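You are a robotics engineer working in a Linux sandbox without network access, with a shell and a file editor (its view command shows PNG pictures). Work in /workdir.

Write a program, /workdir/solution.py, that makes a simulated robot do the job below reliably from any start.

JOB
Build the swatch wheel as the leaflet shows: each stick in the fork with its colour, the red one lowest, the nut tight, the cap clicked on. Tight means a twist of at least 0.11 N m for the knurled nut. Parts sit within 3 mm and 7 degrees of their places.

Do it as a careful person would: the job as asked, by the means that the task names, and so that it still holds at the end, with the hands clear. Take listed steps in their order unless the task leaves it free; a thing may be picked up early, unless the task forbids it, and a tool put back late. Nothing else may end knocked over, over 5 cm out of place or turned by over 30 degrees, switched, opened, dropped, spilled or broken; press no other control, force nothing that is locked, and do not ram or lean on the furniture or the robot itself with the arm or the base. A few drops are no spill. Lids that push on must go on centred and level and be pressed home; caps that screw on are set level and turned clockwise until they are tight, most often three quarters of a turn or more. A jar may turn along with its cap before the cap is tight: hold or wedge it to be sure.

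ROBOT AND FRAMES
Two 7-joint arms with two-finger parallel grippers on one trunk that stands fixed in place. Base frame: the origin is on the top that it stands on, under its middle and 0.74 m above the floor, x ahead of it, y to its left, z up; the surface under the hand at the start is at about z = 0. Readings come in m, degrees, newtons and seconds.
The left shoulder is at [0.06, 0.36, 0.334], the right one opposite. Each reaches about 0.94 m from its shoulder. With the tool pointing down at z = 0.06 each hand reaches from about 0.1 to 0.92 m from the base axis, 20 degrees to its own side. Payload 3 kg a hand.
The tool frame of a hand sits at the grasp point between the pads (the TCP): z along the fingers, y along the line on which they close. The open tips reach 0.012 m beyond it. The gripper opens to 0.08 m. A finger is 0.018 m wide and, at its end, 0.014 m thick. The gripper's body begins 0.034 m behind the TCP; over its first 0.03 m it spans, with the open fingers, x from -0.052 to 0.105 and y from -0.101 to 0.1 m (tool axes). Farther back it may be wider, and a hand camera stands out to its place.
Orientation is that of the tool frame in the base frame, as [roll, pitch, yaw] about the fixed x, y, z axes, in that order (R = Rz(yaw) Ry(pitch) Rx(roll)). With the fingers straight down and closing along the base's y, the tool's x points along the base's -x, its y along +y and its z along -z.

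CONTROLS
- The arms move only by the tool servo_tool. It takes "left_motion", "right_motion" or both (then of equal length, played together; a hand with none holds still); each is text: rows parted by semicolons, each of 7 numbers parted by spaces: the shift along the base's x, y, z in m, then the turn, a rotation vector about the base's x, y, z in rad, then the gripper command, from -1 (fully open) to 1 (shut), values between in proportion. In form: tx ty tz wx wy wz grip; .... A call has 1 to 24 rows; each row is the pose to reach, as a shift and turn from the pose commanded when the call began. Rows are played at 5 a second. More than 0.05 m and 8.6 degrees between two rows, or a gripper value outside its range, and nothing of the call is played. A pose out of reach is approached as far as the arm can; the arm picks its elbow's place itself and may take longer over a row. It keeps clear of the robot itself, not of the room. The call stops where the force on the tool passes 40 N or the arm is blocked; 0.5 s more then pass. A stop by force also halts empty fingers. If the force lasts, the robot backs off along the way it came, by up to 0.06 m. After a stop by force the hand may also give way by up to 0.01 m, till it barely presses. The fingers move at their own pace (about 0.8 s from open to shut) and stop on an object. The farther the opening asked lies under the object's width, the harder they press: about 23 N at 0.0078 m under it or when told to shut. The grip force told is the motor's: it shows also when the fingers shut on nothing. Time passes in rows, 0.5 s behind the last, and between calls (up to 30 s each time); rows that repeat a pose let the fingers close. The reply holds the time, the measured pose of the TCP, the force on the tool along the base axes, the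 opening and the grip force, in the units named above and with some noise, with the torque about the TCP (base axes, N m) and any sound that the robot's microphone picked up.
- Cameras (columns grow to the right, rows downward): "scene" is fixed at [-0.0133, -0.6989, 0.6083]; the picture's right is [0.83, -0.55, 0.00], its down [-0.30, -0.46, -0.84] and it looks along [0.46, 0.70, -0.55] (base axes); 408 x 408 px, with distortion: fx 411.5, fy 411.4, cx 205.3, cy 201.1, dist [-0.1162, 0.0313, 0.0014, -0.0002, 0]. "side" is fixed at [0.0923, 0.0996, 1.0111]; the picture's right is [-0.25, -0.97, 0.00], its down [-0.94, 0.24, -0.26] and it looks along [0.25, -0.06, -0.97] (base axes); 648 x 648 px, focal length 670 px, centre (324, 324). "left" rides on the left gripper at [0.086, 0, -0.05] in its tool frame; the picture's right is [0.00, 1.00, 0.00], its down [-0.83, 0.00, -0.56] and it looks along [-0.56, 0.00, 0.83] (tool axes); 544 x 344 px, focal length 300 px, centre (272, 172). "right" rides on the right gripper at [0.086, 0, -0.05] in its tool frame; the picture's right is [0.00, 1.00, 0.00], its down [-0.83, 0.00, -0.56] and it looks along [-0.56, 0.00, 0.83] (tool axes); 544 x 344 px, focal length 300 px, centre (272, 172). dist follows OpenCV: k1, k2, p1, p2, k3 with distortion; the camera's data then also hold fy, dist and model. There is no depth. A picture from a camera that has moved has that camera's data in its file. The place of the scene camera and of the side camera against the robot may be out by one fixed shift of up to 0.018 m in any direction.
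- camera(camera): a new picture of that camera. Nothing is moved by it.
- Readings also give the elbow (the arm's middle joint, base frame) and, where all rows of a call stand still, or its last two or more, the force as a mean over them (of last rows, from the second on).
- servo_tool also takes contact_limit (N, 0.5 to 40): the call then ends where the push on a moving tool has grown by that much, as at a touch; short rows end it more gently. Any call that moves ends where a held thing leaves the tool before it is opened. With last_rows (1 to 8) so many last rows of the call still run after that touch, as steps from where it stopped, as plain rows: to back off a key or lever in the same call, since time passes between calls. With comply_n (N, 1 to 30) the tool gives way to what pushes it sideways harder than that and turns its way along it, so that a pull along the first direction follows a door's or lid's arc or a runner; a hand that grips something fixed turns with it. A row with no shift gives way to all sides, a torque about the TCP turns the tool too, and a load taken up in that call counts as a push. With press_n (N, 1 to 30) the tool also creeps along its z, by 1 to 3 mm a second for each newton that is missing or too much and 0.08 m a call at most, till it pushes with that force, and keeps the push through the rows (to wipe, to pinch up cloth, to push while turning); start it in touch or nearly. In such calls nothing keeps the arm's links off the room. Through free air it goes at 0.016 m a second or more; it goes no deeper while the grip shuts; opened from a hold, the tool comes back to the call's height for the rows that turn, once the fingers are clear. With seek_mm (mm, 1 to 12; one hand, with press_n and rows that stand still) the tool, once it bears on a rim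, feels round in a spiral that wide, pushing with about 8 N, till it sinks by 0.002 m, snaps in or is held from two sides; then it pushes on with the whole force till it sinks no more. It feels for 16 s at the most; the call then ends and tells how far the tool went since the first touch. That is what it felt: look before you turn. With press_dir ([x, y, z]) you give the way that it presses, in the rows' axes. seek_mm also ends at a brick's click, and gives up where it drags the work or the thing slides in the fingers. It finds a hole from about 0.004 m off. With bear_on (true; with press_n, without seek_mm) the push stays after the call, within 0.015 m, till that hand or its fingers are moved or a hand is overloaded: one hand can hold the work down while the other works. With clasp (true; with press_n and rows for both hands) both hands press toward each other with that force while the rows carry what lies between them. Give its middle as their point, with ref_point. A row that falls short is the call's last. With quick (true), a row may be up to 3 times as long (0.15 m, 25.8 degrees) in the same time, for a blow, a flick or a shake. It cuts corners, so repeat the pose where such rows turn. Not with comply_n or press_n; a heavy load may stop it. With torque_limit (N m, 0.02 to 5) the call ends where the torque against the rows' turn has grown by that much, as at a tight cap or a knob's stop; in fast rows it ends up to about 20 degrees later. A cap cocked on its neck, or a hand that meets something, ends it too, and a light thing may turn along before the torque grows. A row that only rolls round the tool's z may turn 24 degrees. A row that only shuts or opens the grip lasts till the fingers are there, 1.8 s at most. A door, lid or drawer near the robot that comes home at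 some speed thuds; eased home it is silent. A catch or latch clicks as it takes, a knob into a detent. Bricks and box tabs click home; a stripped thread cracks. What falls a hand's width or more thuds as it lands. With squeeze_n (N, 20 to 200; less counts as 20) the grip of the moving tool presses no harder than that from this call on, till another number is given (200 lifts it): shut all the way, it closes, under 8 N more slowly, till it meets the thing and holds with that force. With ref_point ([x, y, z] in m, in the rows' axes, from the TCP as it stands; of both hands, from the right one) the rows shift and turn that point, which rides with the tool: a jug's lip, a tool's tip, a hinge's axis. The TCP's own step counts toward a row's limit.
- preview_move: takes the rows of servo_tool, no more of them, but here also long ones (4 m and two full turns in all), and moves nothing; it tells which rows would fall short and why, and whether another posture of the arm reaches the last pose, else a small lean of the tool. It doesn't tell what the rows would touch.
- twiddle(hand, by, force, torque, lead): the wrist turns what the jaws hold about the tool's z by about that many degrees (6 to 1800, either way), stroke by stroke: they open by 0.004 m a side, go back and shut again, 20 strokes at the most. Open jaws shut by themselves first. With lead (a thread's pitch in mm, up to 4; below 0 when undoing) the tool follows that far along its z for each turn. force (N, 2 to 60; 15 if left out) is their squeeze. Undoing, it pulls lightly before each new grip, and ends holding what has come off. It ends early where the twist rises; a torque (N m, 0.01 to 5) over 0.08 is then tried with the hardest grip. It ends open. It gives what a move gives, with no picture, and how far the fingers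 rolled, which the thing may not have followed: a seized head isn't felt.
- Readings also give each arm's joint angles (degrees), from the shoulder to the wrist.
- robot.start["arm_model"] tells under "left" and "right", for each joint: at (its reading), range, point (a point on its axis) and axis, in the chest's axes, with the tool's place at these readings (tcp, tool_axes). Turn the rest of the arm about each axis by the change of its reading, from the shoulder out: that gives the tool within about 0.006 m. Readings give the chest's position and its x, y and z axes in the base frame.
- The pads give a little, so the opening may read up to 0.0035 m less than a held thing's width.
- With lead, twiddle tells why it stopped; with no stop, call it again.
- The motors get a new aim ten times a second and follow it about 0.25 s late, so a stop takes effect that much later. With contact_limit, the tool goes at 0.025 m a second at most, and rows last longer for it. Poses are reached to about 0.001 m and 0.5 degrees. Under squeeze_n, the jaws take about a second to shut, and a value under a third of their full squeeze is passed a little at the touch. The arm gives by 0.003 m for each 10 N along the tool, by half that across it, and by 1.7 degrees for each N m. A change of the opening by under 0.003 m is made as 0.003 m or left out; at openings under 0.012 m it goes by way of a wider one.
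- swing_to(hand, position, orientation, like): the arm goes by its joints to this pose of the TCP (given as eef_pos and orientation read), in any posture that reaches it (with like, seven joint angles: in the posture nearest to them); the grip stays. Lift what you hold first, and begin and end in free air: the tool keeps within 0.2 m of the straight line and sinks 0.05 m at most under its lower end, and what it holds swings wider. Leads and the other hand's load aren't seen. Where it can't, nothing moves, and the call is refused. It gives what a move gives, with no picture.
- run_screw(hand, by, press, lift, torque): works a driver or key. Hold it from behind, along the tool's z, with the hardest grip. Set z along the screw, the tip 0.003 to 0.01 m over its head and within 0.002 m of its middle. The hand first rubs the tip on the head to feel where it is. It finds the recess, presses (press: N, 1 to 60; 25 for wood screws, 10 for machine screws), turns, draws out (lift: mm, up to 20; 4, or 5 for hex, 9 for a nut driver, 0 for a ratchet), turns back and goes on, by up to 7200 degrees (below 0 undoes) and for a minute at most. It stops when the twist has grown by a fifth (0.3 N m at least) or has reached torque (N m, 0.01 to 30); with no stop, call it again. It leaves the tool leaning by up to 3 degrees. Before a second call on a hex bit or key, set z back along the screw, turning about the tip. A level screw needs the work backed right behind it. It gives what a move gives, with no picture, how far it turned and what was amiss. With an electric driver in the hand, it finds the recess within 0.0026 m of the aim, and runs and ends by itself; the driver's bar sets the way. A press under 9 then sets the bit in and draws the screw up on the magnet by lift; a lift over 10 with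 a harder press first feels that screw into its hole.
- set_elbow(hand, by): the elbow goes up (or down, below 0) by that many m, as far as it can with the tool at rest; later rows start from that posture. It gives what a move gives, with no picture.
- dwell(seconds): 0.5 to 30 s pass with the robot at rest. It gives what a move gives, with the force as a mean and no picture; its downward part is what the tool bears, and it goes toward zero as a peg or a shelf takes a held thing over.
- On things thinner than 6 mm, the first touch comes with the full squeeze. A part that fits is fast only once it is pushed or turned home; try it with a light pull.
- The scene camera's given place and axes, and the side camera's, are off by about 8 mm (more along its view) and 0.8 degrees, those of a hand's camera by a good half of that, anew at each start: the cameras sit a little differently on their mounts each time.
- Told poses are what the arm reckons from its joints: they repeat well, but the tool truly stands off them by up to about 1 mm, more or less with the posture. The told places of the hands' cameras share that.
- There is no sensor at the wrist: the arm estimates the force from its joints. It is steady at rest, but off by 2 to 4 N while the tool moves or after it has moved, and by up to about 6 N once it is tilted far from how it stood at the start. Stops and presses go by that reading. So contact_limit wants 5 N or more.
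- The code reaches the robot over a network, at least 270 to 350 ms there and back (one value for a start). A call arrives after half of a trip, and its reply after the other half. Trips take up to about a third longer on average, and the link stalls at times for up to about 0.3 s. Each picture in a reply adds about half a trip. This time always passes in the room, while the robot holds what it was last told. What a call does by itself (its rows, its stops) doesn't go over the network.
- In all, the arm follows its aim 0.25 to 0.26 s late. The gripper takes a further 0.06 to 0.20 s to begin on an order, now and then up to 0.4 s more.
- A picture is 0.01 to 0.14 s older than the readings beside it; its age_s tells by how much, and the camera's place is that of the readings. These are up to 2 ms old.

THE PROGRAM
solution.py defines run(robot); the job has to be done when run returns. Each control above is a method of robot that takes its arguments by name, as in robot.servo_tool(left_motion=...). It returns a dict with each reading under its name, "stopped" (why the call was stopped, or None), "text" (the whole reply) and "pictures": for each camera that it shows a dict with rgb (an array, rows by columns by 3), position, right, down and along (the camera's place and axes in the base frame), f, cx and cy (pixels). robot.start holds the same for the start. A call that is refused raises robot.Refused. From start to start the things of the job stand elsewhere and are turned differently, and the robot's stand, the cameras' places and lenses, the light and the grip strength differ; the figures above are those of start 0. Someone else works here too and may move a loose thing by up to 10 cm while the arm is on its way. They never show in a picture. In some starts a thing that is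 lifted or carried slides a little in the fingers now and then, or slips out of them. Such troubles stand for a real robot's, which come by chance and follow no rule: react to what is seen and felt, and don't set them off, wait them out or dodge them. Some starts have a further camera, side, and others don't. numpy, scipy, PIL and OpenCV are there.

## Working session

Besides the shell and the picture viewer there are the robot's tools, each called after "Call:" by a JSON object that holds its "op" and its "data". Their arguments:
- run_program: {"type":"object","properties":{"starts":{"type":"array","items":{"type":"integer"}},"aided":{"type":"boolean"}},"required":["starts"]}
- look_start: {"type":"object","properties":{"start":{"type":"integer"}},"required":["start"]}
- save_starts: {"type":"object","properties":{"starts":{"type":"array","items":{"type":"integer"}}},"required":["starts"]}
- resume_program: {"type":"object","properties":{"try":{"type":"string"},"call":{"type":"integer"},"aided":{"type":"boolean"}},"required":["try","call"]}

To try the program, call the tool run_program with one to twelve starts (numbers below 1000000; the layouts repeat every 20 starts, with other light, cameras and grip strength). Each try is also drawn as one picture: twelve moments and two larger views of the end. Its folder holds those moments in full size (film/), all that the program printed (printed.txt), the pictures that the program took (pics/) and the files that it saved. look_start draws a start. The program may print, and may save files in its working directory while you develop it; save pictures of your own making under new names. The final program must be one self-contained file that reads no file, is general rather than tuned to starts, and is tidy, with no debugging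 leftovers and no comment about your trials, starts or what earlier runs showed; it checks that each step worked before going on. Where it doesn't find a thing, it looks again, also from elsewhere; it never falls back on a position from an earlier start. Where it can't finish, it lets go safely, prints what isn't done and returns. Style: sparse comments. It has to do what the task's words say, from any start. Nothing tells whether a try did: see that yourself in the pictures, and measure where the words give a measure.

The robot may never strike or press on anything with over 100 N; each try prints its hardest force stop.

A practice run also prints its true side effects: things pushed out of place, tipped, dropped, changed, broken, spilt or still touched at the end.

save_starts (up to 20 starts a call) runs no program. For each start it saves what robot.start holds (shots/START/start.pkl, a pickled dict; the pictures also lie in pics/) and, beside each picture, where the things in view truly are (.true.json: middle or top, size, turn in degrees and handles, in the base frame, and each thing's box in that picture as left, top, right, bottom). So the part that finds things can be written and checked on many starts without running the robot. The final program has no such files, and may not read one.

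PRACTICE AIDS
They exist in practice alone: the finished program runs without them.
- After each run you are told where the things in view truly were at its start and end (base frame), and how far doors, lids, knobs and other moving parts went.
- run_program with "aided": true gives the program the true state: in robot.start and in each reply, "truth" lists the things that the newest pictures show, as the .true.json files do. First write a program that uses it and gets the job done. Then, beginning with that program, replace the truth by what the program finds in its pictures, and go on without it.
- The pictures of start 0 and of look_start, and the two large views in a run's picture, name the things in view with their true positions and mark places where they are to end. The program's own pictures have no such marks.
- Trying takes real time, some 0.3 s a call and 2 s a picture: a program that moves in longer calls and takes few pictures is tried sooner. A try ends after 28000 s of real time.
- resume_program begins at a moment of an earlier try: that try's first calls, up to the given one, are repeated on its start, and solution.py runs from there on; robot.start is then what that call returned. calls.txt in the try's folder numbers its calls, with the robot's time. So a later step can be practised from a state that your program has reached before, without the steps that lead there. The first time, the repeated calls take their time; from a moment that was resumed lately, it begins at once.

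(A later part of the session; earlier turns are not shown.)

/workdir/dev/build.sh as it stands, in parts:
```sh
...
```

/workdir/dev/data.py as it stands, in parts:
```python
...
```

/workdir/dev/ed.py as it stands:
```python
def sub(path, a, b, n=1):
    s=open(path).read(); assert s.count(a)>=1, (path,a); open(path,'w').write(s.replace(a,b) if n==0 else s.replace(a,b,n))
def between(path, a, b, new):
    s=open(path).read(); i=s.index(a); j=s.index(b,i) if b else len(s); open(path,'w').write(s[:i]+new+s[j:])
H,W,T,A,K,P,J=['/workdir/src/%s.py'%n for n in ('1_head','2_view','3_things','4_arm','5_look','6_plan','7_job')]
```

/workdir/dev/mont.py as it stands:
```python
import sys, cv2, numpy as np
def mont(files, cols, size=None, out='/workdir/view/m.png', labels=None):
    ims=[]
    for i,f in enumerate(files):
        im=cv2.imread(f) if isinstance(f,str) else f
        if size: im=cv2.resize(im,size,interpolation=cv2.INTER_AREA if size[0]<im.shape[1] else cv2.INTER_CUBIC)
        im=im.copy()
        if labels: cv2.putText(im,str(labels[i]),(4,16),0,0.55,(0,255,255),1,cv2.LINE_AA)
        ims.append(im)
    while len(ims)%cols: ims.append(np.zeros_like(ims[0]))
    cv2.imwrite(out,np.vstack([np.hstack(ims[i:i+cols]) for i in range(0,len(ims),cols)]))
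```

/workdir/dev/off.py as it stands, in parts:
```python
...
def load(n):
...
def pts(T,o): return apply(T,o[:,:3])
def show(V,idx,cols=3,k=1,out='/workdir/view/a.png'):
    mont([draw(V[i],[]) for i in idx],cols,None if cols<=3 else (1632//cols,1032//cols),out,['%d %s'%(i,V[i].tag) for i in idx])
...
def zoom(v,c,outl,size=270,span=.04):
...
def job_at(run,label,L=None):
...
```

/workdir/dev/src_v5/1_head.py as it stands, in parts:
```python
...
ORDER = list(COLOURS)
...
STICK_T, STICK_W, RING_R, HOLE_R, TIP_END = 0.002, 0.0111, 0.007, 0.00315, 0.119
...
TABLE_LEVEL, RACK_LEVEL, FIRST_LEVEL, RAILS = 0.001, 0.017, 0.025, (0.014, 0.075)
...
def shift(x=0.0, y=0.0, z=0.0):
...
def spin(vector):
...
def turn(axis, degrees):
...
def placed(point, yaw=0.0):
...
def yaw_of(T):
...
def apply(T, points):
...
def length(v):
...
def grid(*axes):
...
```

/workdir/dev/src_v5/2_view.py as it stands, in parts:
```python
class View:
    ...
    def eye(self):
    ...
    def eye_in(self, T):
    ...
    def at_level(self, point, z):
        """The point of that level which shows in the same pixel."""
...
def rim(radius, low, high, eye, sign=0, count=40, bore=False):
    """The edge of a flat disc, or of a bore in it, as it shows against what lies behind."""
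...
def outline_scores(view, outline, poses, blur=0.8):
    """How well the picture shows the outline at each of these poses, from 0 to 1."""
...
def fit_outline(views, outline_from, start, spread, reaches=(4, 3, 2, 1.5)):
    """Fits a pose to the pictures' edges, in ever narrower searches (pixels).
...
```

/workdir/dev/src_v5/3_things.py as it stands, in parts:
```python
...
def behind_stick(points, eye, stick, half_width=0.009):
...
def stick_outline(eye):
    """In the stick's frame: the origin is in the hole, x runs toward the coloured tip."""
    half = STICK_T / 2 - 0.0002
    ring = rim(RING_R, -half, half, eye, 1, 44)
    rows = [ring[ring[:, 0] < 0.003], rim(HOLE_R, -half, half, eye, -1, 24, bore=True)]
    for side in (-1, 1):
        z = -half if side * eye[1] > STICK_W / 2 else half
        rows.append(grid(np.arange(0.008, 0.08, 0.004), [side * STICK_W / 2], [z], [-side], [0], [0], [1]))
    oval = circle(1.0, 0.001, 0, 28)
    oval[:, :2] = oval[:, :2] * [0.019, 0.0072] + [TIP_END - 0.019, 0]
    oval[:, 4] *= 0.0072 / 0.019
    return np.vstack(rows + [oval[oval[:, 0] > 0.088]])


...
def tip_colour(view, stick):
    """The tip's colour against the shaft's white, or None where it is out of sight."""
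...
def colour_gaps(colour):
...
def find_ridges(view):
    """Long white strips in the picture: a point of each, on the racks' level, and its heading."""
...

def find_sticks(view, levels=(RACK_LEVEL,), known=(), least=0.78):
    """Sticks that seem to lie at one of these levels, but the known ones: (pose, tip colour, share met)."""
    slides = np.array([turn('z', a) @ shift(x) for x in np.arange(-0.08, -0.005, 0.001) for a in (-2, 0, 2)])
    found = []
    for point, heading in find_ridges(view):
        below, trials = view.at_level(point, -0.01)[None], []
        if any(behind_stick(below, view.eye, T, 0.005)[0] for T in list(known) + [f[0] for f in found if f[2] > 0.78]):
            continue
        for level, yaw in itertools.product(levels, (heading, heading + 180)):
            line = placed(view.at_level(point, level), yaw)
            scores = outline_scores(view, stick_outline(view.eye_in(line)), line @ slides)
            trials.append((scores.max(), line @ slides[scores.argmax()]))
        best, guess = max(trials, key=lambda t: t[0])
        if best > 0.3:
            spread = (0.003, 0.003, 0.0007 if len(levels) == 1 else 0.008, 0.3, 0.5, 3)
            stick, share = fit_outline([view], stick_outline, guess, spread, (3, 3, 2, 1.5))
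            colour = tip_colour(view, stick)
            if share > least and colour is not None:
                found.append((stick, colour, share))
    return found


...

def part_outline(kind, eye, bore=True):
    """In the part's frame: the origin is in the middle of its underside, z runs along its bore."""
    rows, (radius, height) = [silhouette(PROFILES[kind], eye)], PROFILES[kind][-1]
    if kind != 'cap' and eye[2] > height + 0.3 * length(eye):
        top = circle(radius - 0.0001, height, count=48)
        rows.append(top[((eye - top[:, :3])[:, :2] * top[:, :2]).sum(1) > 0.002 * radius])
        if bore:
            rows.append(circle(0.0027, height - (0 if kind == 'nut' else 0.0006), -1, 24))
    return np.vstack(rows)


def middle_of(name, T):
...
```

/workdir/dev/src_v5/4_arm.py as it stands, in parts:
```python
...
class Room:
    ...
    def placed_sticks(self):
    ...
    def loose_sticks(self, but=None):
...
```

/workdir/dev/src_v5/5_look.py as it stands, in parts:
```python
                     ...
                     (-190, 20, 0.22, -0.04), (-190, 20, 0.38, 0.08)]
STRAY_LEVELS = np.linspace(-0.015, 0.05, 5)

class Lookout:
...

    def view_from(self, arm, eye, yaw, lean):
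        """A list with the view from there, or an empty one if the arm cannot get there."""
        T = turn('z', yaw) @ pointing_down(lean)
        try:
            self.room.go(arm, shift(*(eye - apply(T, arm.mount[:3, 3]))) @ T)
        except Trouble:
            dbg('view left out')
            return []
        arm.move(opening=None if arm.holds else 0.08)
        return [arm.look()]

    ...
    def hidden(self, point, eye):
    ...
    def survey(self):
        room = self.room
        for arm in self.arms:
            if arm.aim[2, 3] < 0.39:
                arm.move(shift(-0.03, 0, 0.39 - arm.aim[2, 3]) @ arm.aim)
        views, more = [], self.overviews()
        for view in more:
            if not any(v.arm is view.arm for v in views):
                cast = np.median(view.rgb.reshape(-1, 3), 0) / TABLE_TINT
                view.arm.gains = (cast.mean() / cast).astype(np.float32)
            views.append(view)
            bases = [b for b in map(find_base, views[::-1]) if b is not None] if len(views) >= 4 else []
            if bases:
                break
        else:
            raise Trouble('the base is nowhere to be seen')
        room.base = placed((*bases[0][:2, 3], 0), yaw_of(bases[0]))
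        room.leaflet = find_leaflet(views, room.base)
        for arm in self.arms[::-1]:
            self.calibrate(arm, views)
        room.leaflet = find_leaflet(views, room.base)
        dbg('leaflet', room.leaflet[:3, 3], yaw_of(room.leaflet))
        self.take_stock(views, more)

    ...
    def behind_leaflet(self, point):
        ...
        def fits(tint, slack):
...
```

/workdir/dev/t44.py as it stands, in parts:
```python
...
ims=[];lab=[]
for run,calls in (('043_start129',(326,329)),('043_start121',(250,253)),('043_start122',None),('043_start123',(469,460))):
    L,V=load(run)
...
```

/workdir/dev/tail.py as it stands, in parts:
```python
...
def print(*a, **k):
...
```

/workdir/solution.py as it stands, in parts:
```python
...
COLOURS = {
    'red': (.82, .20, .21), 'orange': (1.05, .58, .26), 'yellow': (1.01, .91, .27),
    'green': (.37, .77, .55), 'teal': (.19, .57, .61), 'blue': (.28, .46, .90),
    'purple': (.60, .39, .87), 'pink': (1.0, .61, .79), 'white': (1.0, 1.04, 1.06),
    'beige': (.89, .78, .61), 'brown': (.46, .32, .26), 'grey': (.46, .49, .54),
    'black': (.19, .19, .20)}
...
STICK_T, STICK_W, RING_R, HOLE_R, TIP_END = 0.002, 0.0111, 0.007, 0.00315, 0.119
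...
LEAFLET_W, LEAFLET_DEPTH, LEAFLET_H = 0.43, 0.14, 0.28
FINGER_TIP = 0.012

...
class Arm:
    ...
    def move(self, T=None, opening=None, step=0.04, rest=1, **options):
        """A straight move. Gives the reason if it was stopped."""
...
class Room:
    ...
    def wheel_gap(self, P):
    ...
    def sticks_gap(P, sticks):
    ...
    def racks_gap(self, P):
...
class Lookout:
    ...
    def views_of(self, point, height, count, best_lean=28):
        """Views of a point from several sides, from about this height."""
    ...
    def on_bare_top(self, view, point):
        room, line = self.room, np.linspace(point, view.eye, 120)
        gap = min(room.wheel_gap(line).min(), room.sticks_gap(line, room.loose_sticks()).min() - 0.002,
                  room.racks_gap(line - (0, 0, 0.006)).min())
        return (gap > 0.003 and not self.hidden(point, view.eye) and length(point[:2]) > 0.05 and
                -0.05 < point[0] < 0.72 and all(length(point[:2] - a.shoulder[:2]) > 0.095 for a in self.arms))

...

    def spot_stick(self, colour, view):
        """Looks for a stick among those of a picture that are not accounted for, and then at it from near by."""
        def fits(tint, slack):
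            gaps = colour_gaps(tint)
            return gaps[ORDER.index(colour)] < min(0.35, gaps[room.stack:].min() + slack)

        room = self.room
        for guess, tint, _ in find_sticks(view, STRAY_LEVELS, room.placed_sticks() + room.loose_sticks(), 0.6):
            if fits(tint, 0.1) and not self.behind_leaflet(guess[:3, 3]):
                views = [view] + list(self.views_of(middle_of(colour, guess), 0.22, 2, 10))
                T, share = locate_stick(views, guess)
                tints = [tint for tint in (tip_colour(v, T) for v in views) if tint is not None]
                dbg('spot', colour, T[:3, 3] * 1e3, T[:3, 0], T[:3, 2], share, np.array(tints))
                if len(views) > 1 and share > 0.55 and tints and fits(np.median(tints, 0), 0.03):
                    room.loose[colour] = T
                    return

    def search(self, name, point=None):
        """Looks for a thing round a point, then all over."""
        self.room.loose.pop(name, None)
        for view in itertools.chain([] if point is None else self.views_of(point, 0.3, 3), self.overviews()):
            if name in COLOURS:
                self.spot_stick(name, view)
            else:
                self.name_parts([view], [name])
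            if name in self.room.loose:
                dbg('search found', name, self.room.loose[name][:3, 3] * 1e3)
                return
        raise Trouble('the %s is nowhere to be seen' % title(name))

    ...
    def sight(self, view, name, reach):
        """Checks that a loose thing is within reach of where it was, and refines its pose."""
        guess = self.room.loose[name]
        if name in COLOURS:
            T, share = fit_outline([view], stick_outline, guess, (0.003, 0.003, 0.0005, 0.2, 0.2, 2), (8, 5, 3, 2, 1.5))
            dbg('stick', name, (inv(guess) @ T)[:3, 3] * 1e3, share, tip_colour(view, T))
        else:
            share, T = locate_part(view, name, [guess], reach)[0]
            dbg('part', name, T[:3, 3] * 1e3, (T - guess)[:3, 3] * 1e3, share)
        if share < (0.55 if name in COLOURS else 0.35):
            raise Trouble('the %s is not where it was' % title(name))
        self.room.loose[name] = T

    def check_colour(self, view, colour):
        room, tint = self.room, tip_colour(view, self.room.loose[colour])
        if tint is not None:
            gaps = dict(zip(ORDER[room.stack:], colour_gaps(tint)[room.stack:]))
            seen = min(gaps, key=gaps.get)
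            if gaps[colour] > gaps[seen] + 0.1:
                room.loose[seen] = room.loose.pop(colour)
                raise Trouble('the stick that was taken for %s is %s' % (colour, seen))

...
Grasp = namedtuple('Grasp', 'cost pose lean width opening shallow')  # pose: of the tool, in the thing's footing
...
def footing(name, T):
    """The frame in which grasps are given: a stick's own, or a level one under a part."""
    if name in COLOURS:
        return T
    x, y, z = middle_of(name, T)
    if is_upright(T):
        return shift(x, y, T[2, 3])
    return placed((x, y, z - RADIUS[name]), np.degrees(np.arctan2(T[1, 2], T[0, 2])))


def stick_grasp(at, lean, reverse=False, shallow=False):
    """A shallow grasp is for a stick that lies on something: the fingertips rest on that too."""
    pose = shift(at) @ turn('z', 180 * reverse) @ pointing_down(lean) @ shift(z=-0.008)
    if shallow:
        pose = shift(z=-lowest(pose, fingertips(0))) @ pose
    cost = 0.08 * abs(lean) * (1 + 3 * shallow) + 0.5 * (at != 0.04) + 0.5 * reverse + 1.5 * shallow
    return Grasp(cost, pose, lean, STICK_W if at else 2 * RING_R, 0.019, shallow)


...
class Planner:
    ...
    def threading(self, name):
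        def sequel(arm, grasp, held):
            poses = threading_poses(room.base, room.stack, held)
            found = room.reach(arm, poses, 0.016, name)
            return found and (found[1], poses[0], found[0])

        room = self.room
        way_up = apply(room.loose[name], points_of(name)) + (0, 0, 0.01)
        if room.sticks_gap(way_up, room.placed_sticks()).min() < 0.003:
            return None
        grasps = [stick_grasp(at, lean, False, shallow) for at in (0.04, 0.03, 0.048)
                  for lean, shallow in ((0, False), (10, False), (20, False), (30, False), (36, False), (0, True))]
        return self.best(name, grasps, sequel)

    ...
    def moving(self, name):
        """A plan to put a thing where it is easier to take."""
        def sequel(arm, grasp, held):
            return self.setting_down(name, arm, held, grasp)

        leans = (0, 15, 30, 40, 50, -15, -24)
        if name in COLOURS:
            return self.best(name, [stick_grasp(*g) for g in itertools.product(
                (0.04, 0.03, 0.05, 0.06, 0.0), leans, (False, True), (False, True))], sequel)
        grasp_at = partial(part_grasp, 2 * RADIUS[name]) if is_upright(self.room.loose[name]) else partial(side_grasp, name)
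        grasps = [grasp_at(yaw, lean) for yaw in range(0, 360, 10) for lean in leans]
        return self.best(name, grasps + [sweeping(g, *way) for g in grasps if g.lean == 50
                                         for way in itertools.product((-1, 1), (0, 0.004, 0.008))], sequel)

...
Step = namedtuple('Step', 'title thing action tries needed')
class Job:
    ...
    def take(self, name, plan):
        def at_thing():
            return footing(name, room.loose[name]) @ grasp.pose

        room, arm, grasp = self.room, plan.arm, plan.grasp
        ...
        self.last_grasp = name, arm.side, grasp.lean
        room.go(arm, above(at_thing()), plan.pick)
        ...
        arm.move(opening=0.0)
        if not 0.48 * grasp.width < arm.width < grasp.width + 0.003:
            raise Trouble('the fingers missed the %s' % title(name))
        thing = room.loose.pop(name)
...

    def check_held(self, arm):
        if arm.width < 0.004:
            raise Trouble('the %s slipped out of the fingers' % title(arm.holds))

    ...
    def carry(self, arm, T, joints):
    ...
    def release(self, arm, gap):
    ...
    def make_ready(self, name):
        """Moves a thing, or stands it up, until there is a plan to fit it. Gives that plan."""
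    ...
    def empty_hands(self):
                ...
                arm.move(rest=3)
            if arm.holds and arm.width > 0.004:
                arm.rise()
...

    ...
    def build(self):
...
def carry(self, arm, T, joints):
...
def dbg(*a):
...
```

```bash
cd /workdir/dev
python3 - <<'EOF'
from ed import *
sub(T,'''    half = STICK_T / 2 - 0.0002
    ring = rim(''','''    if eye[2] < 0:
        return stick_outline(eye * (1, -1, -1)) * (1, -1, -1, 1, -1, -1, 1)
    half = STICK_T / 2 - 0.0002
    ring = rim(''')
between(T,'def find_sticks(','def part_outline(','''def find_sticks(view, stances=((RACK_LEVEL, 0),), is_new=lambda point: True, least=0.78):
    """Sticks that seem to lie in one of these stances (level, roll): (pose, tip colour, share met)."""
    slides = [turn('z', a) @ shift(x) for x in np.arange(-0.08, -0.005, 0.001) for a in (-2, 0, 2)]
    spread = (0.003, 0.003, 0.0007, 0.3, 0.5, 3) if len(stances) == 1 else (0.003, 0.003, 0.008, 10, 0.5, 3)
    found = []
    for point, heading in find_ridges(view):
        below, trials = view.at_level(point, -0.01)[None], []
        if not is_new(below) or any(behind_stick(below, view.eye, T, 0.005)[0] for T, _, share in found if share > 0.78):
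            continue
        for (level, roll), yaw in itertools.product(stances, (heading, heading + 180)):
            poses = placed(view.at_level(point, level), yaw) @ slides @ turn('x', roll)
            scores = outline_scores(view, stick_outline(view.eye_in(poses[-2])), poses)
            trials.append((scores.max(), poses[scores.argmax()]))
        best, guess = max(trials, key=lambda t: t[0])
        if best > 0.3:
            stick, share = fit_outline([view], stick_outline, guess, spread, (3, 3, 2, 1.5))
            colour = tip_colour(view, stick)
            if share > least and colour is not None:
                found.append((stick, colour, share))
    return found


def unrolled(stick):
    return placed(stick[:3, 3], yaw_of(stick)) @ spin((0, -np.arcsin(stick[2, 0]), 0))


def is_flat(stick):
    return abs(stick[2, 1]) < 0.15


def locate_stick(views, guess):
    """Settles the height, slope and roll of a stick that the first view shows at guess: (pose, share met)."""
    poses, levels, trials = [], np.arange(0.001, 0.085, 0.002), []
    for ring_level, tip_level in grid(levels, levels):
        ring = views[0].at_level(guess[:3, 3], ring_level)
        x, y, z = way = views[0].at_level(apply(guess, (0.1, 0, 0)), tip_level) - ring
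        if abs(length(way) - 0.1) < 0.008:
            poses.append(placed(ring, np.degrees(np.arctan2(y, x))) @ spin((0, -np.arcsin(z / length(way)), 0)))
    for roll in [turn('x', angle) for angle in range(-75, 91, 15) if poses]:
        scores = sum(outline_scores(view, stick_outline(view.eye_in(unrolled(guess) @ roll)), poses @ roll, 1.5)
                     for view in views)
        trials.append((scores.max(), poses[scores.argmax()] @ roll))
    guess = max(trials, key=lambda t: t[0], default=(0, guess))[1]
    T, share = fit_outline(views, stick_outline, guess, (0.003, 0.003, 0.003, 8, 3, 3), (6, 4, 3, 2, 1.5))
    for level in (TABLE_LEVEL, RACK_LEVEL):
        if is_flat(T) and abs(apply(T, [(0, 0, 0), (0.08, 0, 0)])[:, 2] - level).max() < 0.0013:
            T = placed((*T[:2, 3], level), yaw_of(T))
    return T, share


''')
sub(K,"STRAY_LEVELS = np.linspace(-0.015, 0.05, 5)","STRAY_STANCES = grid(np.linspace(-0.015, 0.05, 5), (0, -60, 60))")
sub(K,'''        room = self.room
        for guess, tint, _ in find_sticks(view, STRAY_LEVELS, room.placed_sticks() + room.loose_sticks(), 0.6):
            if fits(tint, 0.1) and not self.behind_leaflet(guess[:3, 3]):
''','''        def is_new(point):
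            known = room.placed_sticks() + room.loose_sticks()
            return not self.hidden(point[0], view.eye) and not any(behind_stick(point, view.eye, T, 0.005)[0] for T in known)

        room = self.room
        for guess, tint, _ in find_sticks(view, STRAY_STANCES, is_new, 0.5):
            if fits(tint, 0.1):
''')
EOF
cat > t45.py <<'EOF'
from off import *
import sys
ims=[];lab=[]
for run,name,c0,c1 in (('043_start129','teal',322,342),('043_start121','red',236,251),('043_start123','grey',461,470)):
    L,V=load(run); job=job_at(run,name,L); room=job.room; room.loose.pop(name,None)
    W=[v for v in V if c0<=v.call<c1 and v.tag.startswith('view_from')]
    print(run,len(W))
    best=None
    for v in W[:4]:
        def is_new(point):
            known = room.placed_sticks() + room.loose_sticks()
            return not job.lookout.hidden(point[0], v.eye) and not any(behind_stick(point, v.eye, T, 0.005)[0] for T in known)
        t=time.time(); F=find_sticks(v,STRAY_STANCES,is_new,.4)
        for T,tint,sh in F:
            g=colour_gaps(tint); k=ORDER.index(name)
            print('  ',v.call,T[:3,3]*1e3,'yaw %.0f roll %.0f share %.2f'%(yaw_of(T),np.degrees(np.arcsin(T[2,1])),sh),tint,'gap %.2f best %s'%(g[k],ORDER[g.argmin()]),'%.0fs'%(time.time()-t))
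            if g[k]<.35 and best is None: best=(v,T)
    if best:
        vs=[best[0]]+[v for v in W if v is not best[0]][:2]; t=time.time()
        T,sh=locate_stick(vs,best[1]); print(' LOC',T[:3,3]*1e3,'mid',apply(T,(.0555,0,.001))*1e3,'yaw %.0f roll %.0f share %.2f'%(yaw_of(T),np.degrees(np.arcsin(T[2,1])),sh),'%.0fs'%(time.time()-t),[tip_colour(v,T) for v in vs])
        for v in vs: ims.append(zoom(v,middle_of(name,T),[(pts(T,stick_outline(v.eye_in(T))),(0,0,255))],400,.15))
mont(ims,3,None,'/workdir/view/a.png')
EOF
python3 t45.py
```

```text
043_start129 5
   325 [ 332.71 -133.76   50.24] yaw 70 roll 59 share 0.78 [0.24 0.45 0.46] gap 0.29 best teal 14s
   325 [ 332.71 -133.74   50.27] yaw 70 roll 59 share 0.79 [0.24 0.45 0.46] gap 0.29 best teal 14s
   325 [361.48 -74.6   34.59] yaw 77 roll 69 share 0.47 [0.81 0.59 0.44] gap 1.00 best beige 14s
   325 [392.61  95.36   0.73] yaw -144 roll -3 share 0.40 [0.72 1.2  0.82] gap 0.80 best white 14s
   325 [392.22  94.58   1.39] yaw -148 roll -3 share 0.42 [0.99 1.03 1.02] gap 0.96 best white 14s
   328 [ 362.71 -147.65  -15.16] yaw 67 roll 59 share 0.87 [0.98 0.98 0.99] gap 0.95 best white 12s
   328 [403.97 -54.75 -14.54] yaw -115 roll -58 share 0.79 [0.52 0.51 0.5 ] gap 0.67 best grey 12s
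   328 [397.55 -68.04 -14.69] yaw -118 roll -59 share 0.57 [0.16 0.15 0.16] gap 0.90 best black 12s
   328 [361.8  -78.93  33.97] yaw -115 roll -60 share 0.74 [0.21 0.2  0.22] gap 0.79 best black 12s
   328 [364.07 -74.02  33.93] yaw 62 roll 60 share 0.63 [0.86 0.85 0.84] gap 0.87 best white 12s
   328 [ 288.51 -106.4     3.92] yaw -78 roll -1 share 0.42 [2.23 2.68 2.68] gap 1.68 best white 12s
   328 [ 259.06 -246.38  -14.05] yaw -91 roll 56 share 0.57 [1.13 1.12 1.13] gap 1.05 best white 12s
   331 [ 349.48 -137.76  -15.53] yaw 72 roll 78 share 0.85 [0.31 0.45 0.47] gap 0.40 best grey 10s
   331 [ 349.38 -137.93  -15.4 ] yaw 72 roll 78 share 0.88 [0.28 0.47 0.51] gap 0.31 best grey 10s
   331 [ 349.06 -138.5   -14.93] yaw 73 roll 79 share 0.87 [0.27 0.52 0.56] gap 0.24 best teal 10s
   331 [ 352.27 -128.22  -14.56] yaw 73 roll 79 share 0.82 [0.24 0.5  0.52] gap 0.21 best teal 10s
   331 [368.51 -77.01 -14.44] yaw 68 roll 80 share 0.61 [1.22 1.18 1.21] gap 1.11 best white 10s
   331 [ 349.05 -138.54  -14.97] yaw 73 roll 79 share 0.87 [0.27 0.52 0.55] gap 0.24 best teal 10s
   331 [438.24 101.94 -14.  ] yaw -171 roll -53 share 0.49 [0.63 0.75 0.86] gap 0.67 best white 10s
   331 [ 357.47 -102.68    1.24] yaw -111 roll -79 share 0.55 [0.5  0.58 0.66] gap 0.56 best grey 10s
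   331 [373.79 -60.54 -14.47] yaw 63 roll 77 share 0.44 [1.02 1.02 1.  ] gap 0.98 best white 10s
   334 [371.97 -29.1  -13.51] yaw -105 roll -66 share 0.54 [0.55 0.54 0.53] gap 0.68 best grey 9s
   334 [372.19 -28.56 -12.97] yaw -105 roll -67 share 0.53 [0.53 0.53 0.53] gap 0.66 best grey 9s
   334 [371.91 -29.52 -13.45] yaw -105 roll -67 share 0.56 [0.54 0.5  0.51] gap 0.69 best grey 9s
   334 [ 342.64 -135.12  -15.91] yaw 76 roll -86 share 0.99 [0.17 0.24 0.25] gap 0.65 best black 9s
   334 [371.89 -29.55 -13.71] yaw -105 roll -66 share 0.54 [0.54 0.5  0.5 ] gap 0.70 best grey 9s
   334 [449.76  61.56  49.56] yaw 103 roll 51 share 0.63 [0.94 0.91 0.89] gap 0.93 best white 9s
   334 [286.72 -79.15 -14.15] yaw 166 roll -7 share 0.41 [0.66 0.76 0.86] gap 0.69 best white 9s
   334 [290.64 -83.47  30.33] yaw 101 roll -1 share 0.40 [0.65 0.77 0.89] gap 0.69 best white 9s
   334 [ 342.11 -137.08  -15.09] yaw 75 roll 88 share 0.84 [0.2  0.43 0.45] gap 0.26 best teal 9s
   334 [449.68  61.38  49.84] yaw 103 roll 51 share 0.62 [0.97 0.96 0.95] gap 0.95 best white 9s
   334 [291.   -83.42  32.12] yaw 103 roll 0 share 0.43 [0.65 0.77 0.89] gap 0.68 best white 9s
   334 [431.93 182.54  33.75] yaw -80 roll -64 share 0.53 [1.03 1.2  1.51] gap 1.02 best white 9s
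 LOC [ 345.45 -131.35   18.96] mid [360.12 -79.92  33.83] yaw 75 roll 71 share 0.79 1s [array([0.22, 0.44, 0.46], dtype=float32), array([0.28, 0.66, 0.7 ], dtype=float32), array([0.29, 0.56, 0.58], dtype=float32)]
043_start121 4
   237 [399.13  -2.94  17.86] yaw -122 roll -55 share 0.73 [1.02 0.57 0.61] gap 0.73 best pink 18s
   237 [399.17  -2.88  17.97] yaw -122 roll -55 share 0.73 [1.01 0.57 0.61] gap 0.73 best pink 18s
   237 [ 339.74 -148.3     0.11] yaw -104 roll -63 share 0.47 [1.12 0.79 0.49] gap 0.82 best beige 18s
   237 [395.24  -4.8    1.33] yaw -122 roll -51 share 0.83 [0.93 0.42 0.42] gap 0.47 best orange 18s
   237 [ 347.9  -136.81   33.2 ] yaw 64 roll 68 share 0.45 [0.63 0.65 0.7 ] gap 1.01 best grey 18s
   237 [375.4  -92.56  36.72] yaw -171 roll 9 share 0.45 [1.65 1.83 1.95] gap 1.70 best white 18s
   237 [380.05 -83.33  50.98] yaw -34 roll -5 share 0.47 [2.2  2.57 2.76] gap 1.99 best white 18s
   237 [342.75 -85.1    2.06] yaw -137 roll 2 share 0.45 [1.38 1.58 1.68] gap 1.59 best white 18s
   237 [380.86 -82.55  52.39] yaw 106 roll 5 share 0.49 [1.28 1.42 1.53] gap 1.51 best white 18s
   237 [380.76 -82.72  52.16] yaw 106 roll 5 share 0.50 [1.27 1.42 1.53] gap 1.51 best white 18s
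   237 [380.47 -82.67  52.14] yaw -15 roll -5 share 0.45 [2.18 2.61 2.79] gap 2.01 best white 18s
   237 [380.93 -82.52  52.38] yaw 156 roll 3 share 0.49 [1.26 1.49 1.55] gap 1.54 best white 18s
   237 [343.06 -92.59  17.35] yaw -144 roll 64 share 0.40 [1.39 1.57 1.64] gap 1.57 best white 18s
   243 [402.89   1.25  -0.4 ] yaw -122 roll 34 share 0.89 [0.91 0.19 0.2 ] gap 0.09 best red 9s
   243 [504.68  86.29 -14.63] yaw -159 roll -5 share 0.56 [0.62 0.73 0.84] gap 1.14 best grey 9s
   243 [473.51  64.54 -14.43] yaw 111 roll -64 share 0.47 [0.93 0.92 0.81] gap 1.09 best white 9s
   243 [367.1  -97.23  57.32] yaw -55 roll -2 share 0.41 [3.18 3.92 4.36] gap 2.39 best white 9s
   243 [368.35 -96.67  55.07] yaw -167 roll -3 share 0.41 [2.55 3.   3.18] gap 2.12 best white 9s
   243 [424.07 114.82  14.89] yaw -164 roll 3 share 0.42 [1.09 1.1  1.12] gap 1.27 best white 9s
   243 [459.87  69.55 -17.56] yaw -122 roll -1 share 0.47 [0.29 0.47 0.44] gap 1.07 best grey 9s
   243 [368.38 -96.96  52.76] yaw -83 roll 1 share 0.46 [2.03 2.07 2.69] gap 1.89 best white 9s
   243 [386.77 -23.5   16.13] yaw 50 roll -50 share 0.42 [1.63 1.4  1.22] gap 1.36 best white 9s
   243 [367.04 -97.55  57.36] yaw -2 roll -1 share 0.44 [2.83 3.46 3.78] gap 2.26 best white 9s
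   243 [367.11 -97.8   55.87] yaw 96 roll 4 share 0.41 [1.88 1.34 1.8 ] gap 1.52 best white 9s
   243 [368.48 -96.87  53.05] yaw -83 roll 1 share 0.47 [2.01 2.04 2.65] gap 1.88 best white 9s
   246 [399.2   -2.74  17.75] yaw -122 roll -56 share 0.73 [1.04 0.61 0.64] gap 0.77 best pink 19s
   246 [399.27  -2.67  17.98] yaw -122 roll -57 share 0.73 [1.05 0.62 0.65] gap 0.78 best pink 19s
   246 [395.31  -4.29   1.41] yaw -121 roll -53 share 0.76 [0.93 0.46 0.46] gap 0.54 best pink 19s
   246 [399.18  -2.78  17.64] yaw -122 roll -57 share 0.71 [1.04 0.61 0.65] gap 0.78 best pink 19s
   246 [ 364.4  -113.23    5.32] yaw 160 roll 52 share 0.45 [1.49 1.74 1.85] gap 1.67 best white 19s
   246 [399.17  -2.8   17.63] yaw -122 roll -57 share 0.72 [1.05 0.62 0.66] gap 0.79 best pink 19s
   246 [ 350.04 -121.72  -13.83] yaw -116 roll -67 share 0.42 [0.15 0.14 0.14] gap 0.97 best black 19s
   246 [371.49 -53.9   49.11] yaw 58 roll -56 share 0.46 [0.68 0.77 0.89] gap 1.15 best white 19s
   246 [380.35 -82.69  51.02] yaw -34 roll -3 share 0.48 [2.25 2.64 2.82] gap 2.01 best white 19s
   246 [380.99 -82.45  51.68] yaw 106 roll 3 share 0.51 [1.3  1.45 1.56] gap 1.52 best white 19s
   246 [380.99 -81.75  52.63] yaw -16 roll -3 share 0.46 [2.25 2.66 2.8 ] gap 2.01 best white 19s
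   246 [375.03 -93.39  35.04] yaw 154 roll 60 share 0.48 [1.28 1.62 1.7 ] gap 1.62 best white 19s
   246 [ 265.88 -113.72  -14.67] yaw 29 roll -61 share 0.41 [1.41 1.35 1.26] gap 1.38 best white 19s
   246 [381.45 -81.58  52.94] yaw 110 roll 2 share 0.47 [1.23 1.36 1.49] gap 1.48 best white 19s
   246 [374.95 -93.57  34.88] yaw 156 roll 59 share 0.48 [1.37 1.67 1.74] gap 1.63 best white 19s
   246 [ 328.13 -109.53  -14.87] yaw -116 roll -72 share 0.51 [1.88 2.18 2.34] gap 1.85 best white 19s
   249 [415.1   15.55 -16.17] yaw -122 roll 25 share 0.82 [0.98 0.41 0.42] gap 0.45 best orange 9s
   249 [407.06   6.19   0.41] yaw -122 roll 25 share 0.74 [0.97 0.21 0.22] gap 0.12 best red 9s
   249 [406.8    5.9    1.02] yaw -122 roll 32 share 0.85 [0.96 0.21 0.22] gap 0.11 best red 9s
   249 [ 356.45 -103.87   63.62] yaw 12 roll -0 share 0.50 [1.7  1.52 1.36] gap 1.44 best white 9s
   249 [490.1   70.56 -14.33] yaw 116 roll 59 share 0.52 [1.11 1.   0.8 ] gap 1.08 best beige 9s
   249 [436.16  84.63  16.31] yaw -176 roll -0 share 0.41 [1.09 1.09 1.11] gap 1.27 best white 9s
   249 [489.94  70.77 -14.48] yaw 112 roll 62 share 0.56 [1.06 0.96 0.76] gap 1.05 best beige 9s
   249 [447.95  54.55  16.51] yaw -143 roll 1 share 0.43 [1.03 1.03 1.04] gap 1.22 best white 9s
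   249 [372.93 -38.08  49.97] yaw -121 roll 61 share 0.44 [0.14 0.13 0.12] gap 0.97 best black 9s
 LOC [399.36  -2.71  18.37] mid [369.55 -49.5   20.21] yaw -122 roll 42 share 0.83 1s [array([0.93, 0.19, 0.2 ], dtype=float32), array([0.94, 0.39, 0.38], dtype=float32), array([0.96, 0.43, 0.44], dtype=float32)]
043_start123 3
   462 [356.16 -11.03  -5.57] yaw 111 roll 2 share 0.80 [0.56 0.58 0.66] gap 0.15 best grey 6s
   462 [352.04  -3.68  15.02] yaw 148 roll 2 share 0.46 [0.65 0.78 1.16] gap 0.52 best white 6s
   462 [404.54 -75.01  17.56] yaw 166 roll -63 share 0.59 [1.09 1.07 1.07] gap 0.67 best white 6s
   462 [341.71 -39.31  15.98] yaw 108 roll -7 share 0.43 [0.56 0.7  0.9 ] gap 0.35 best grey 6s
   462 [329.36 146.49  18.25] yaw 110 roll 55 share 0.73 [0.98 0.97 0.95] gap 0.58 best white 6s
   465 [367.02 -22.09 -14.55] yaw 112 roll 1 share 0.65 [1.31 1.29 1.3 ] gap 0.84 best white 5s
   465 [366.54 -21.43 -13.51] yaw 112 roll 1 share 0.72 [1.31 1.3  1.31] gap 0.85 best white 5s
   465 [444.78  10.89 -14.78] yaw -120 roll -49 share 0.60 [0.69 0.69 0.69] gap 0.29 best beige 5s
   465 [321.34  79.85   5.36] yaw -68 roll 4 share 0.50 [0.2  0.19 0.17] gap 0.68 best black 5s
   465 [347.19   2.88  28.75] yaw 112 roll 13 share 0.77 [0.52 0.55 0.62] gap 0.11 best grey 5s
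   465 [360.78  44.87  16.9 ] yaw 107 roll 65 share 0.40 [0.74 0.53 0.33] gap 0.53 best orange 5s
   465 [444.24  10.14 -14.8 ] yaw 54 roll 50 share 0.43 [0.95 0.95 0.95] gap 0.56 best white 5s
   465 [290.85 -29.43   1.83] yaw 166 roll -60 share 0.40 [1.14 1.12 1.11] gap 0.71 best white 5s
   465 [ 406.61 -125.65   15.81] yaw 88 roll -0 share 0.46 [0.13 0.12 0.12] gap 0.89 best black 5s
   468 [347.48  -0.43   5.67] yaw 108 roll 6 share 0.69 [0.51 0.54 0.6 ] gap 0.09 best grey 8s
   468 [327.11  48.59 -15.41] yaw 110 roll 3 share 0.50 [0.58 0.63 0.52] gap 0.21 best grey 8s
   468 [354.04  -3.17  27.31] yaw 34 roll -8 share 0.41 [0.69 0.79 0.89] gap 0.39 best white 8s
 LOC [351.42  -2.23  18.89] mid [332.84  49.56  11.55] yaw 110 roll 12 share 0.82 1s [array([0.51, 0.54, 0.61], dtype=float32), array([0.52, 0.55, 0.63], dtype=float32), array([0.52, 0.54, 0.62], dtype=float32)]
```

```bash
cd /workdir/dev; python3 - <<'EOF'
from ed import *
between(K,'    def spot_stick(','    def search(','''    def spot_stick(self, colour, view):
        """Looks for a stick among those of a picture that are not accounted for, and then at it from near by."""
        def is_new(point):
            known = room.placed_sticks() + room.loose_sticks()
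            return not self.hidden(point[0], view.eye) and not any(behind_stick(point, view.eye, T, 0.005) for T in known)

        room, k = self.room, ORDER.index(colour)
        found = [f for f in find_sticks(view, STRAY_STANCES, is_new, 0.6) if colour_gaps(f[1])[k] < 0.45]
        for guess, _, _ in sorted(found, key=lambda f: colour_gaps(f[1])[k] - f[2])[:2]:
            views = [view] + list(self.views_of(middle_of(colour, guess), 0.22, 2, 10))
            T, share = locate_stick(views, guess)
            gaps = [colour_gaps(tint) for tint in (tip_colour(v, T) for v in views) if tint is not None]
            dbg('spot', colour, T[:3, 3] * 1e3, T[:3, 0], T[:3, 2], share, np.array([(g[k], g[room.stack:].min()) for g in gaps]).ravel())
            if len(views) > 1 and share > 0.55 and any(g[k] < min(0.35, g[room.stack:].min() + 0.03) for g in gaps):
                room.loose[colour] = T
                return

''')
sub(K,'''        gap = min(room.wheel_gap(line).min(), room.sticks_gap(line, room.loose_sticks()).min() - 0.002,
                  room.racks_gap(line - (0, 0, 0.006)).min())
''','''        low = line - (0, 0, 0.006)
        gap = np.min([room.wheel_gap(line), room.sticks_gap(low, room.loose_sticks()) - 0.002, room.racks_gap(low)])
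''')
sub(K,"if share < (0.55 if name in COLOURS else 0.35):","if share < (0.45 if name in COLOURS else 0.35):")
sub(K,"        if tint is not None:\n            gaps = dict(","        if tint is not None and is_flat(room.loose[colour]):\n            gaps = dict(")
sub(P,'''    """The frame in which grasps are given: a stick's own, or a level one under a part."""
    if name in COLOURS:
        return T
''','''    """The frame in which grasps are given: a stick's own without its roll, or a level one under a part."""
    if name in COLOURS:
        return unrolled(T)
''')
sub(P,"return Grasp(cost, pose, lean, STICK_W if at else 2 * RING_R, 0.019, shallow)","return Grasp(cost, pose, lean, STICK_W if 0 < at < 0.085 else 2 * RING_R, 0.019, shallow)")
sub(P,"        if room.sticks_gap(way_up, room.placed_sticks()).min() < 0.003:","        if not is_flat(room.loose[name]) or room.sticks_gap(way_up, room.placed_sticks()).min() < 0.003:")
sub(P,"(0.04, 0.03, 0.05, 0.06, 0.0), leans","(0.04, 0.03, 0.05, 0.06, 0.0, 0.075, 0.1), leans")
sub(H,"FINGER_TIP = 0.012","FINGER_TIP, EMPTY = 0.012, 0.0004")
sub(J,'''        if not 0.48 * grasp.width < arm.width < grasp.width + 0.003:
''','''        on_edge = name in COLOURS and not is_flat(room.loose[name])
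        if not (EMPTY if on_edge else 0.48 * grasp.width) < arm.width < grasp.width + 0.003:
''')
sub(J,"        if arm.width < 0.004:","        if arm.width < EMPTY:")
sub(J,"if arm.holds and arm.width > 0.004:","if arm.holds and arm.width > EMPTY:")
EOF
grep -h -o "w 0.000[0-9]*\|w 0.0 \|w -0.000[0-9]*" ../runs/04*/dbg.txt | sort | uniq -c
cat > x7.py <<'EOF'

def steps7(self):
    rng = np.random.default_rng()
    def drop(name):
        plan = self.make_ready(name); arm = plan.arm
        self.take(name, plan)
        a, r = rng.uniform(0, 6.28), rng.uniform(0.008, 0.085)
        self.carry(arm, plan.goal, plan.place)
        arm.move(shift(r * np.cos(a), r * np.sin(a)) @ arm.aim)
        print('drop', name, round(r, 3))
        self.release(arm, 0.005)
    def views():
        for h in (0.3, 0.2):
            list(self.lookout.views_of(self.room.base[:3, 3] + (0, 0, 0.02), h, 3, 28 if h > .25 else 10))
    for name in ('washer', 'nut', 'cap'):
        yield Step('fit the washer', name, partial(drop, name), 1, False)
    yield Step('fit the washer', None, views, 1, False)
_steps = steps7
EOF
cat > /tmp/mk.sh <<'EOF'
#!/bin/bash
# mk.sh RUN LABEL POST : resume build with POST appended after the tail
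cd /workdir; dev/build.sh "$1" "$2"; [ -n "$3" ] && cat $3 >> solution.py; python3 -m py_compile solution.py
EOF
chmod +x /tmp/mk.sh; cp /tmp/mk.sh mk.sh; ./mk.sh 042_start112 washer dev/x7.py
```

```text
     56 w 0.0 
042_start112 call 448 refused before: 0 of 608 calls.txt lines 608
1886 solution.py
```

Call:
{"op": "resume_program", "data": {"try": "042_start112", "call": 448}}

```text
start 112: the program ran to its end; ended at 879 s after 63 calls; force stops 0; side effects: none; picture: runs/044_start112/film.png
truly, at the start (base frame, m): hub collar middle [0.211, 0.271, 0.006], turned -145.0 degrees; red display stick middle [0.458, 0.296, 0.018], turned -2.0 degrees; orange display stick middle [0.337, -0.181, 0.018], turned -17.0 degrees; yellow display stick middle [0.461, 0.392, 0.018], turned -2.0 degrees; green display stick middle [0.455, 0.232, 0.018], turned -2.0 degrees; teal display stick middle [0.318, -0.242, 0.018], turned -17.0 degrees; blue display stick middle [0.459, 0.328, 0.018], turned -2.0 degrees; purple display stick middle [0.347, -0.15, 0.018], turned -17.0 degrees; pink display stick middle [0.3, -0.303, 0.018], turned -17.0 degrees; white display stick middle [0.456, 0.264, 0.018], turned -2.0 degrees; beige display stick middle [0.328, -0.211, 0.018], turned -17.0 degrees; brown display stick middle [0.46, 0.36, 0.018], turned -2.0 degrees; grey display stick middle [0.454, 0.2, 0.018], turned -2.0 degrees; black display stick middle [0.309, -0.272, 0.018], turned -17.0 degrees; hub washer middle [0.508, 0.067, 0.004], turned -42.0 degrees; knurled nut middle [0.495, -0.012, 0.006], turned 36.0 degrees
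truly, at the end (base frame, m): hub collar middle [0.37, 0.0, 0.018], turned 113.0 degrees; red display stick middle [0.314, 0.0, 0.026], turned 180.0 degrees; orange display stick middle [0.321, 0.026, 0.028], turned 152.0 degrees; yellow display stick middle [0.339, 0.046, 0.03], turned 125.0 degrees; green display stick middle [0.363, 0.055, 0.032], turned 97.0 degrees; teal display stick middle [0.39, 0.052, 0.034], turned 69.0 degrees; blue display stick middle [0.412, 0.037, 0.037], turned 42.0 degrees; purple display stick middle [0.424, 0.013, 0.039], turned 14.0 degrees; pink display stick middle [0.424, -0.013, 0.041], turned -13.0 degrees; white display stick middle [0.412, -0.037, 0.043], turned -42.0 degrees; beige display stick middle [0.39, -0.052, 0.045], turned -69.0 degrees; brown display stick middle [0.363, -0.056, 0.047], turned -97.0 degrees; grey display stick middle [0.338, -0.046, 0.049], turned -125.0 degrees; black display stick middle [0.32, -0.026, 0.051], turned -152.0 degrees; hub washer middle [0.383, -0.025, 0.048], turned -37.0 degrees; knurled nut middle [0.353, -0.021, 0.055], turned 108.0 degrees
drop washer 0.028
drop nut 0.03
drop cap 0.03
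The swatch wheel is built.
calls 511 views 127 cpu 5
```

Call:
{"op": "resume_program", "data": {"try": "042_start112", "call": 448}}

```text
start 112: the program ran to its end; ended at 879 s after 63 calls; force stops 0; side effects: none; picture: runs/045_start112/film.png
truly, at the start (base frame, m): hub collar middle [0.211, 0.271, 0.006], turned -145.0 degrees; red display stick middle [0.458, 0.296, 0.018], turned -2.0 degrees; orange display stick middle [0.337, -0.181, 0.018], turned -17.0 degrees; yellow display stick middle [0.461, 0.392, 0.018], turned -2.0 degrees; green display stick middle [0.455, 0.232, 0.018], turned -2.0 degrees; teal display stick middle [0.318, -0.242, 0.018], turned -17.0 degrees; blue display stick middle [0.459, 0.328, 0.018], turned -2.0 degrees; purple display stick middle [0.347, -0.15, 0.018], turned -17.0 degrees; pink display stick middle [0.3, -0.303, 0.018], turned -17.0 degrees; white display stick middle [0.456, 0.264, 0.018], turned -2.0 degrees; beige display stick middle [0.328, -0.211, 0.018], turned -17.0 degrees; brown display stick middle [0.46, 0.36, 0.018], turned -2.0 degrees; grey display stick middle [0.454, 0.2, 0.018], turned -2.0 degrees; black display stick middle [0.309, -0.272, 0.018], turned -17.0 degrees; hub washer middle [0.508, 0.067, 0.004], turned -42.0 degrees; knurled nut middle [0.495, -0.012, 0.006], turned 36.0 degrees
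truly, at the end (base frame, m): red display stick middle [0.314, 0.0, 0.026], turned 180.0 degrees; orange display stick middle [0.321, 0.026, 0.028], turned 152.0 degrees; yellow display stick middle [0.338, 0.046, 0.03], turned 125.0 degrees; green display stick middle [0.363, 0.055, 0.032], turned 97.0 degrees; teal display stick middle [0.39, 0.052, 0.035], turned 69.0 degrees; blue display stick middle [0.412, 0.037, 0.037], turned 42.0 degrees; purple display stick middle [0.424, 0.013, 0.039], turned 14.0 degrees; pink display stick middle [0.425, -0.013, 0.041], turned -14.0 degrees; white display stick middle [0.412, -0.037, 0.043], turned -42.0 degrees; beige display stick middle [0.39, -0.052, 0.045], turned -69.0 degrees; brown display stick middle [0.363, -0.056, 0.047], turned -97.0 degrees; grey display stick middle [0.338, -0.046, 0.049], turned -126.0 degrees; black display stick middle [0.32, -0.025, 0.053], turned -152.0 degrees; hub washer middle [0.351, -0.044, 0.052], turned -40.0 degrees; knurled nut middle [0.369, 0.022, 0.039], turned 102.0 degrees; post cap middle [0.329, 0.033, 0.035], turned 119.0 degrees
drop washer 0.012
drop nut 0.025
drop cap 0.014
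The swatch wheel is built.
calls 511 views 127 cpu 5
```

Call:
{"op": "resume_program", "data": {"try": "042_start112", "call": 448}}

```text
start 112: the program ran to its end; ended at 880 s after 63 calls; force stops 0; side effects: none; picture: runs/046_start112/film.png
truly, at the start (base frame, m): hub collar middle [0.211, 0.271, 0.006], turned -145.0 degrees; red display stick middle [0.458, 0.296, 0.018], turned -2.0 degrees; orange display stick middle [0.337, -0.181, 0.018], turned -17.0 degrees; yellow display stick middle [0.461, 0.392, 0.018], turned -2.0 degrees; green display stick middle [0.455, 0.232, 0.018], turned -2.0 degrees; teal display stick middle [0.318, -0.242, 0.018], turned -17.0 degrees; blue display stick middle [0.459, 0.328, 0.018], turned -2.0 degrees; purple display stick middle [0.347, -0.15, 0.018], turned -17.0 degrees; pink display stick middle [0.3, -0.303, 0.018], turned -17.0 degrees; white display stick middle [0.456, 0.264, 0.018], turned -2.0 degrees; beige display stick middle [0.328, -0.211, 0.018], turned -17.0 degrees; brown display stick middle [0.46, 0.36, 0.018], turned -2.0 degrees; grey display stick middle [0.454, 0.2, 0.018], turned -2.0 degrees; black display stick middle [0.309, -0.272, 0.018], turned -17.0 degrees; hub washer middle [0.508, 0.067, 0.004], turned -42.0 degrees; knurled nut middle [0.495, -0.012, 0.006], turned 36.0 degrees
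truly, at the end (base frame, m): red display stick middle [0.314, 0.0, 0.026], turned 180.0 degrees; orange display stick middle [0.321, 0.026, 0.028], turned 152.0 degrees; yellow display stick middle [0.339, 0.046, 0.03], turned 125.0 degrees; green display stick middle [0.363, 0.055, 0.032], turned 97.0 degrees; teal display stick middle [0.39, 0.052, 0.034], turned 69.0 degrees; blue display stick middle [0.412, 0.037, 0.037], turned 41.0 degrees; purple display stick middle [0.424, 0.013, 0.039], turned 14.0 degrees; pink display stick middle [0.424, -0.013, 0.041], turned -13.0 degrees; white display stick middle [0.412, -0.036, 0.043], turned -41.0 degrees; beige display stick middle [0.389, -0.052, 0.045], turned -69.0 degrees; brown display stick middle [0.363, -0.056, 0.047], turned -97.0 degrees; grey display stick middle [0.338, -0.046, 0.049], turned -125.0 degrees; black display stick middle [0.32, -0.026, 0.051], turned -152.0 degrees; hub washer middle [0.406, 0.012, 0.042], turned -120.0 degrees; knurled nut middle [0.397, -0.037, 0.048], turned 112.0 degrees; post cap middle [0.304, 0.148, 0.008], turned -46.0 degrees
drop washer 0.01
drop nut 0.048
drop cap 0.066
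The swatch wheel is built.
calls 511 views 127 cpu 5
```

```bash
cd /workdir/dev; cat > t46.py <<'EOF'
from off import *
ims=[]
for run in ('044','045','046'):
    L,V=load(run)
    for v in V[-6:][::2]+V[-1:]: ims.append(zoom(v,np.array([.37,0,.04]),[],380,.26))
mont(ims,4,None,'/workdir/view/a.png')
EOF
python3 t46.py
```

```text
(no output)
```

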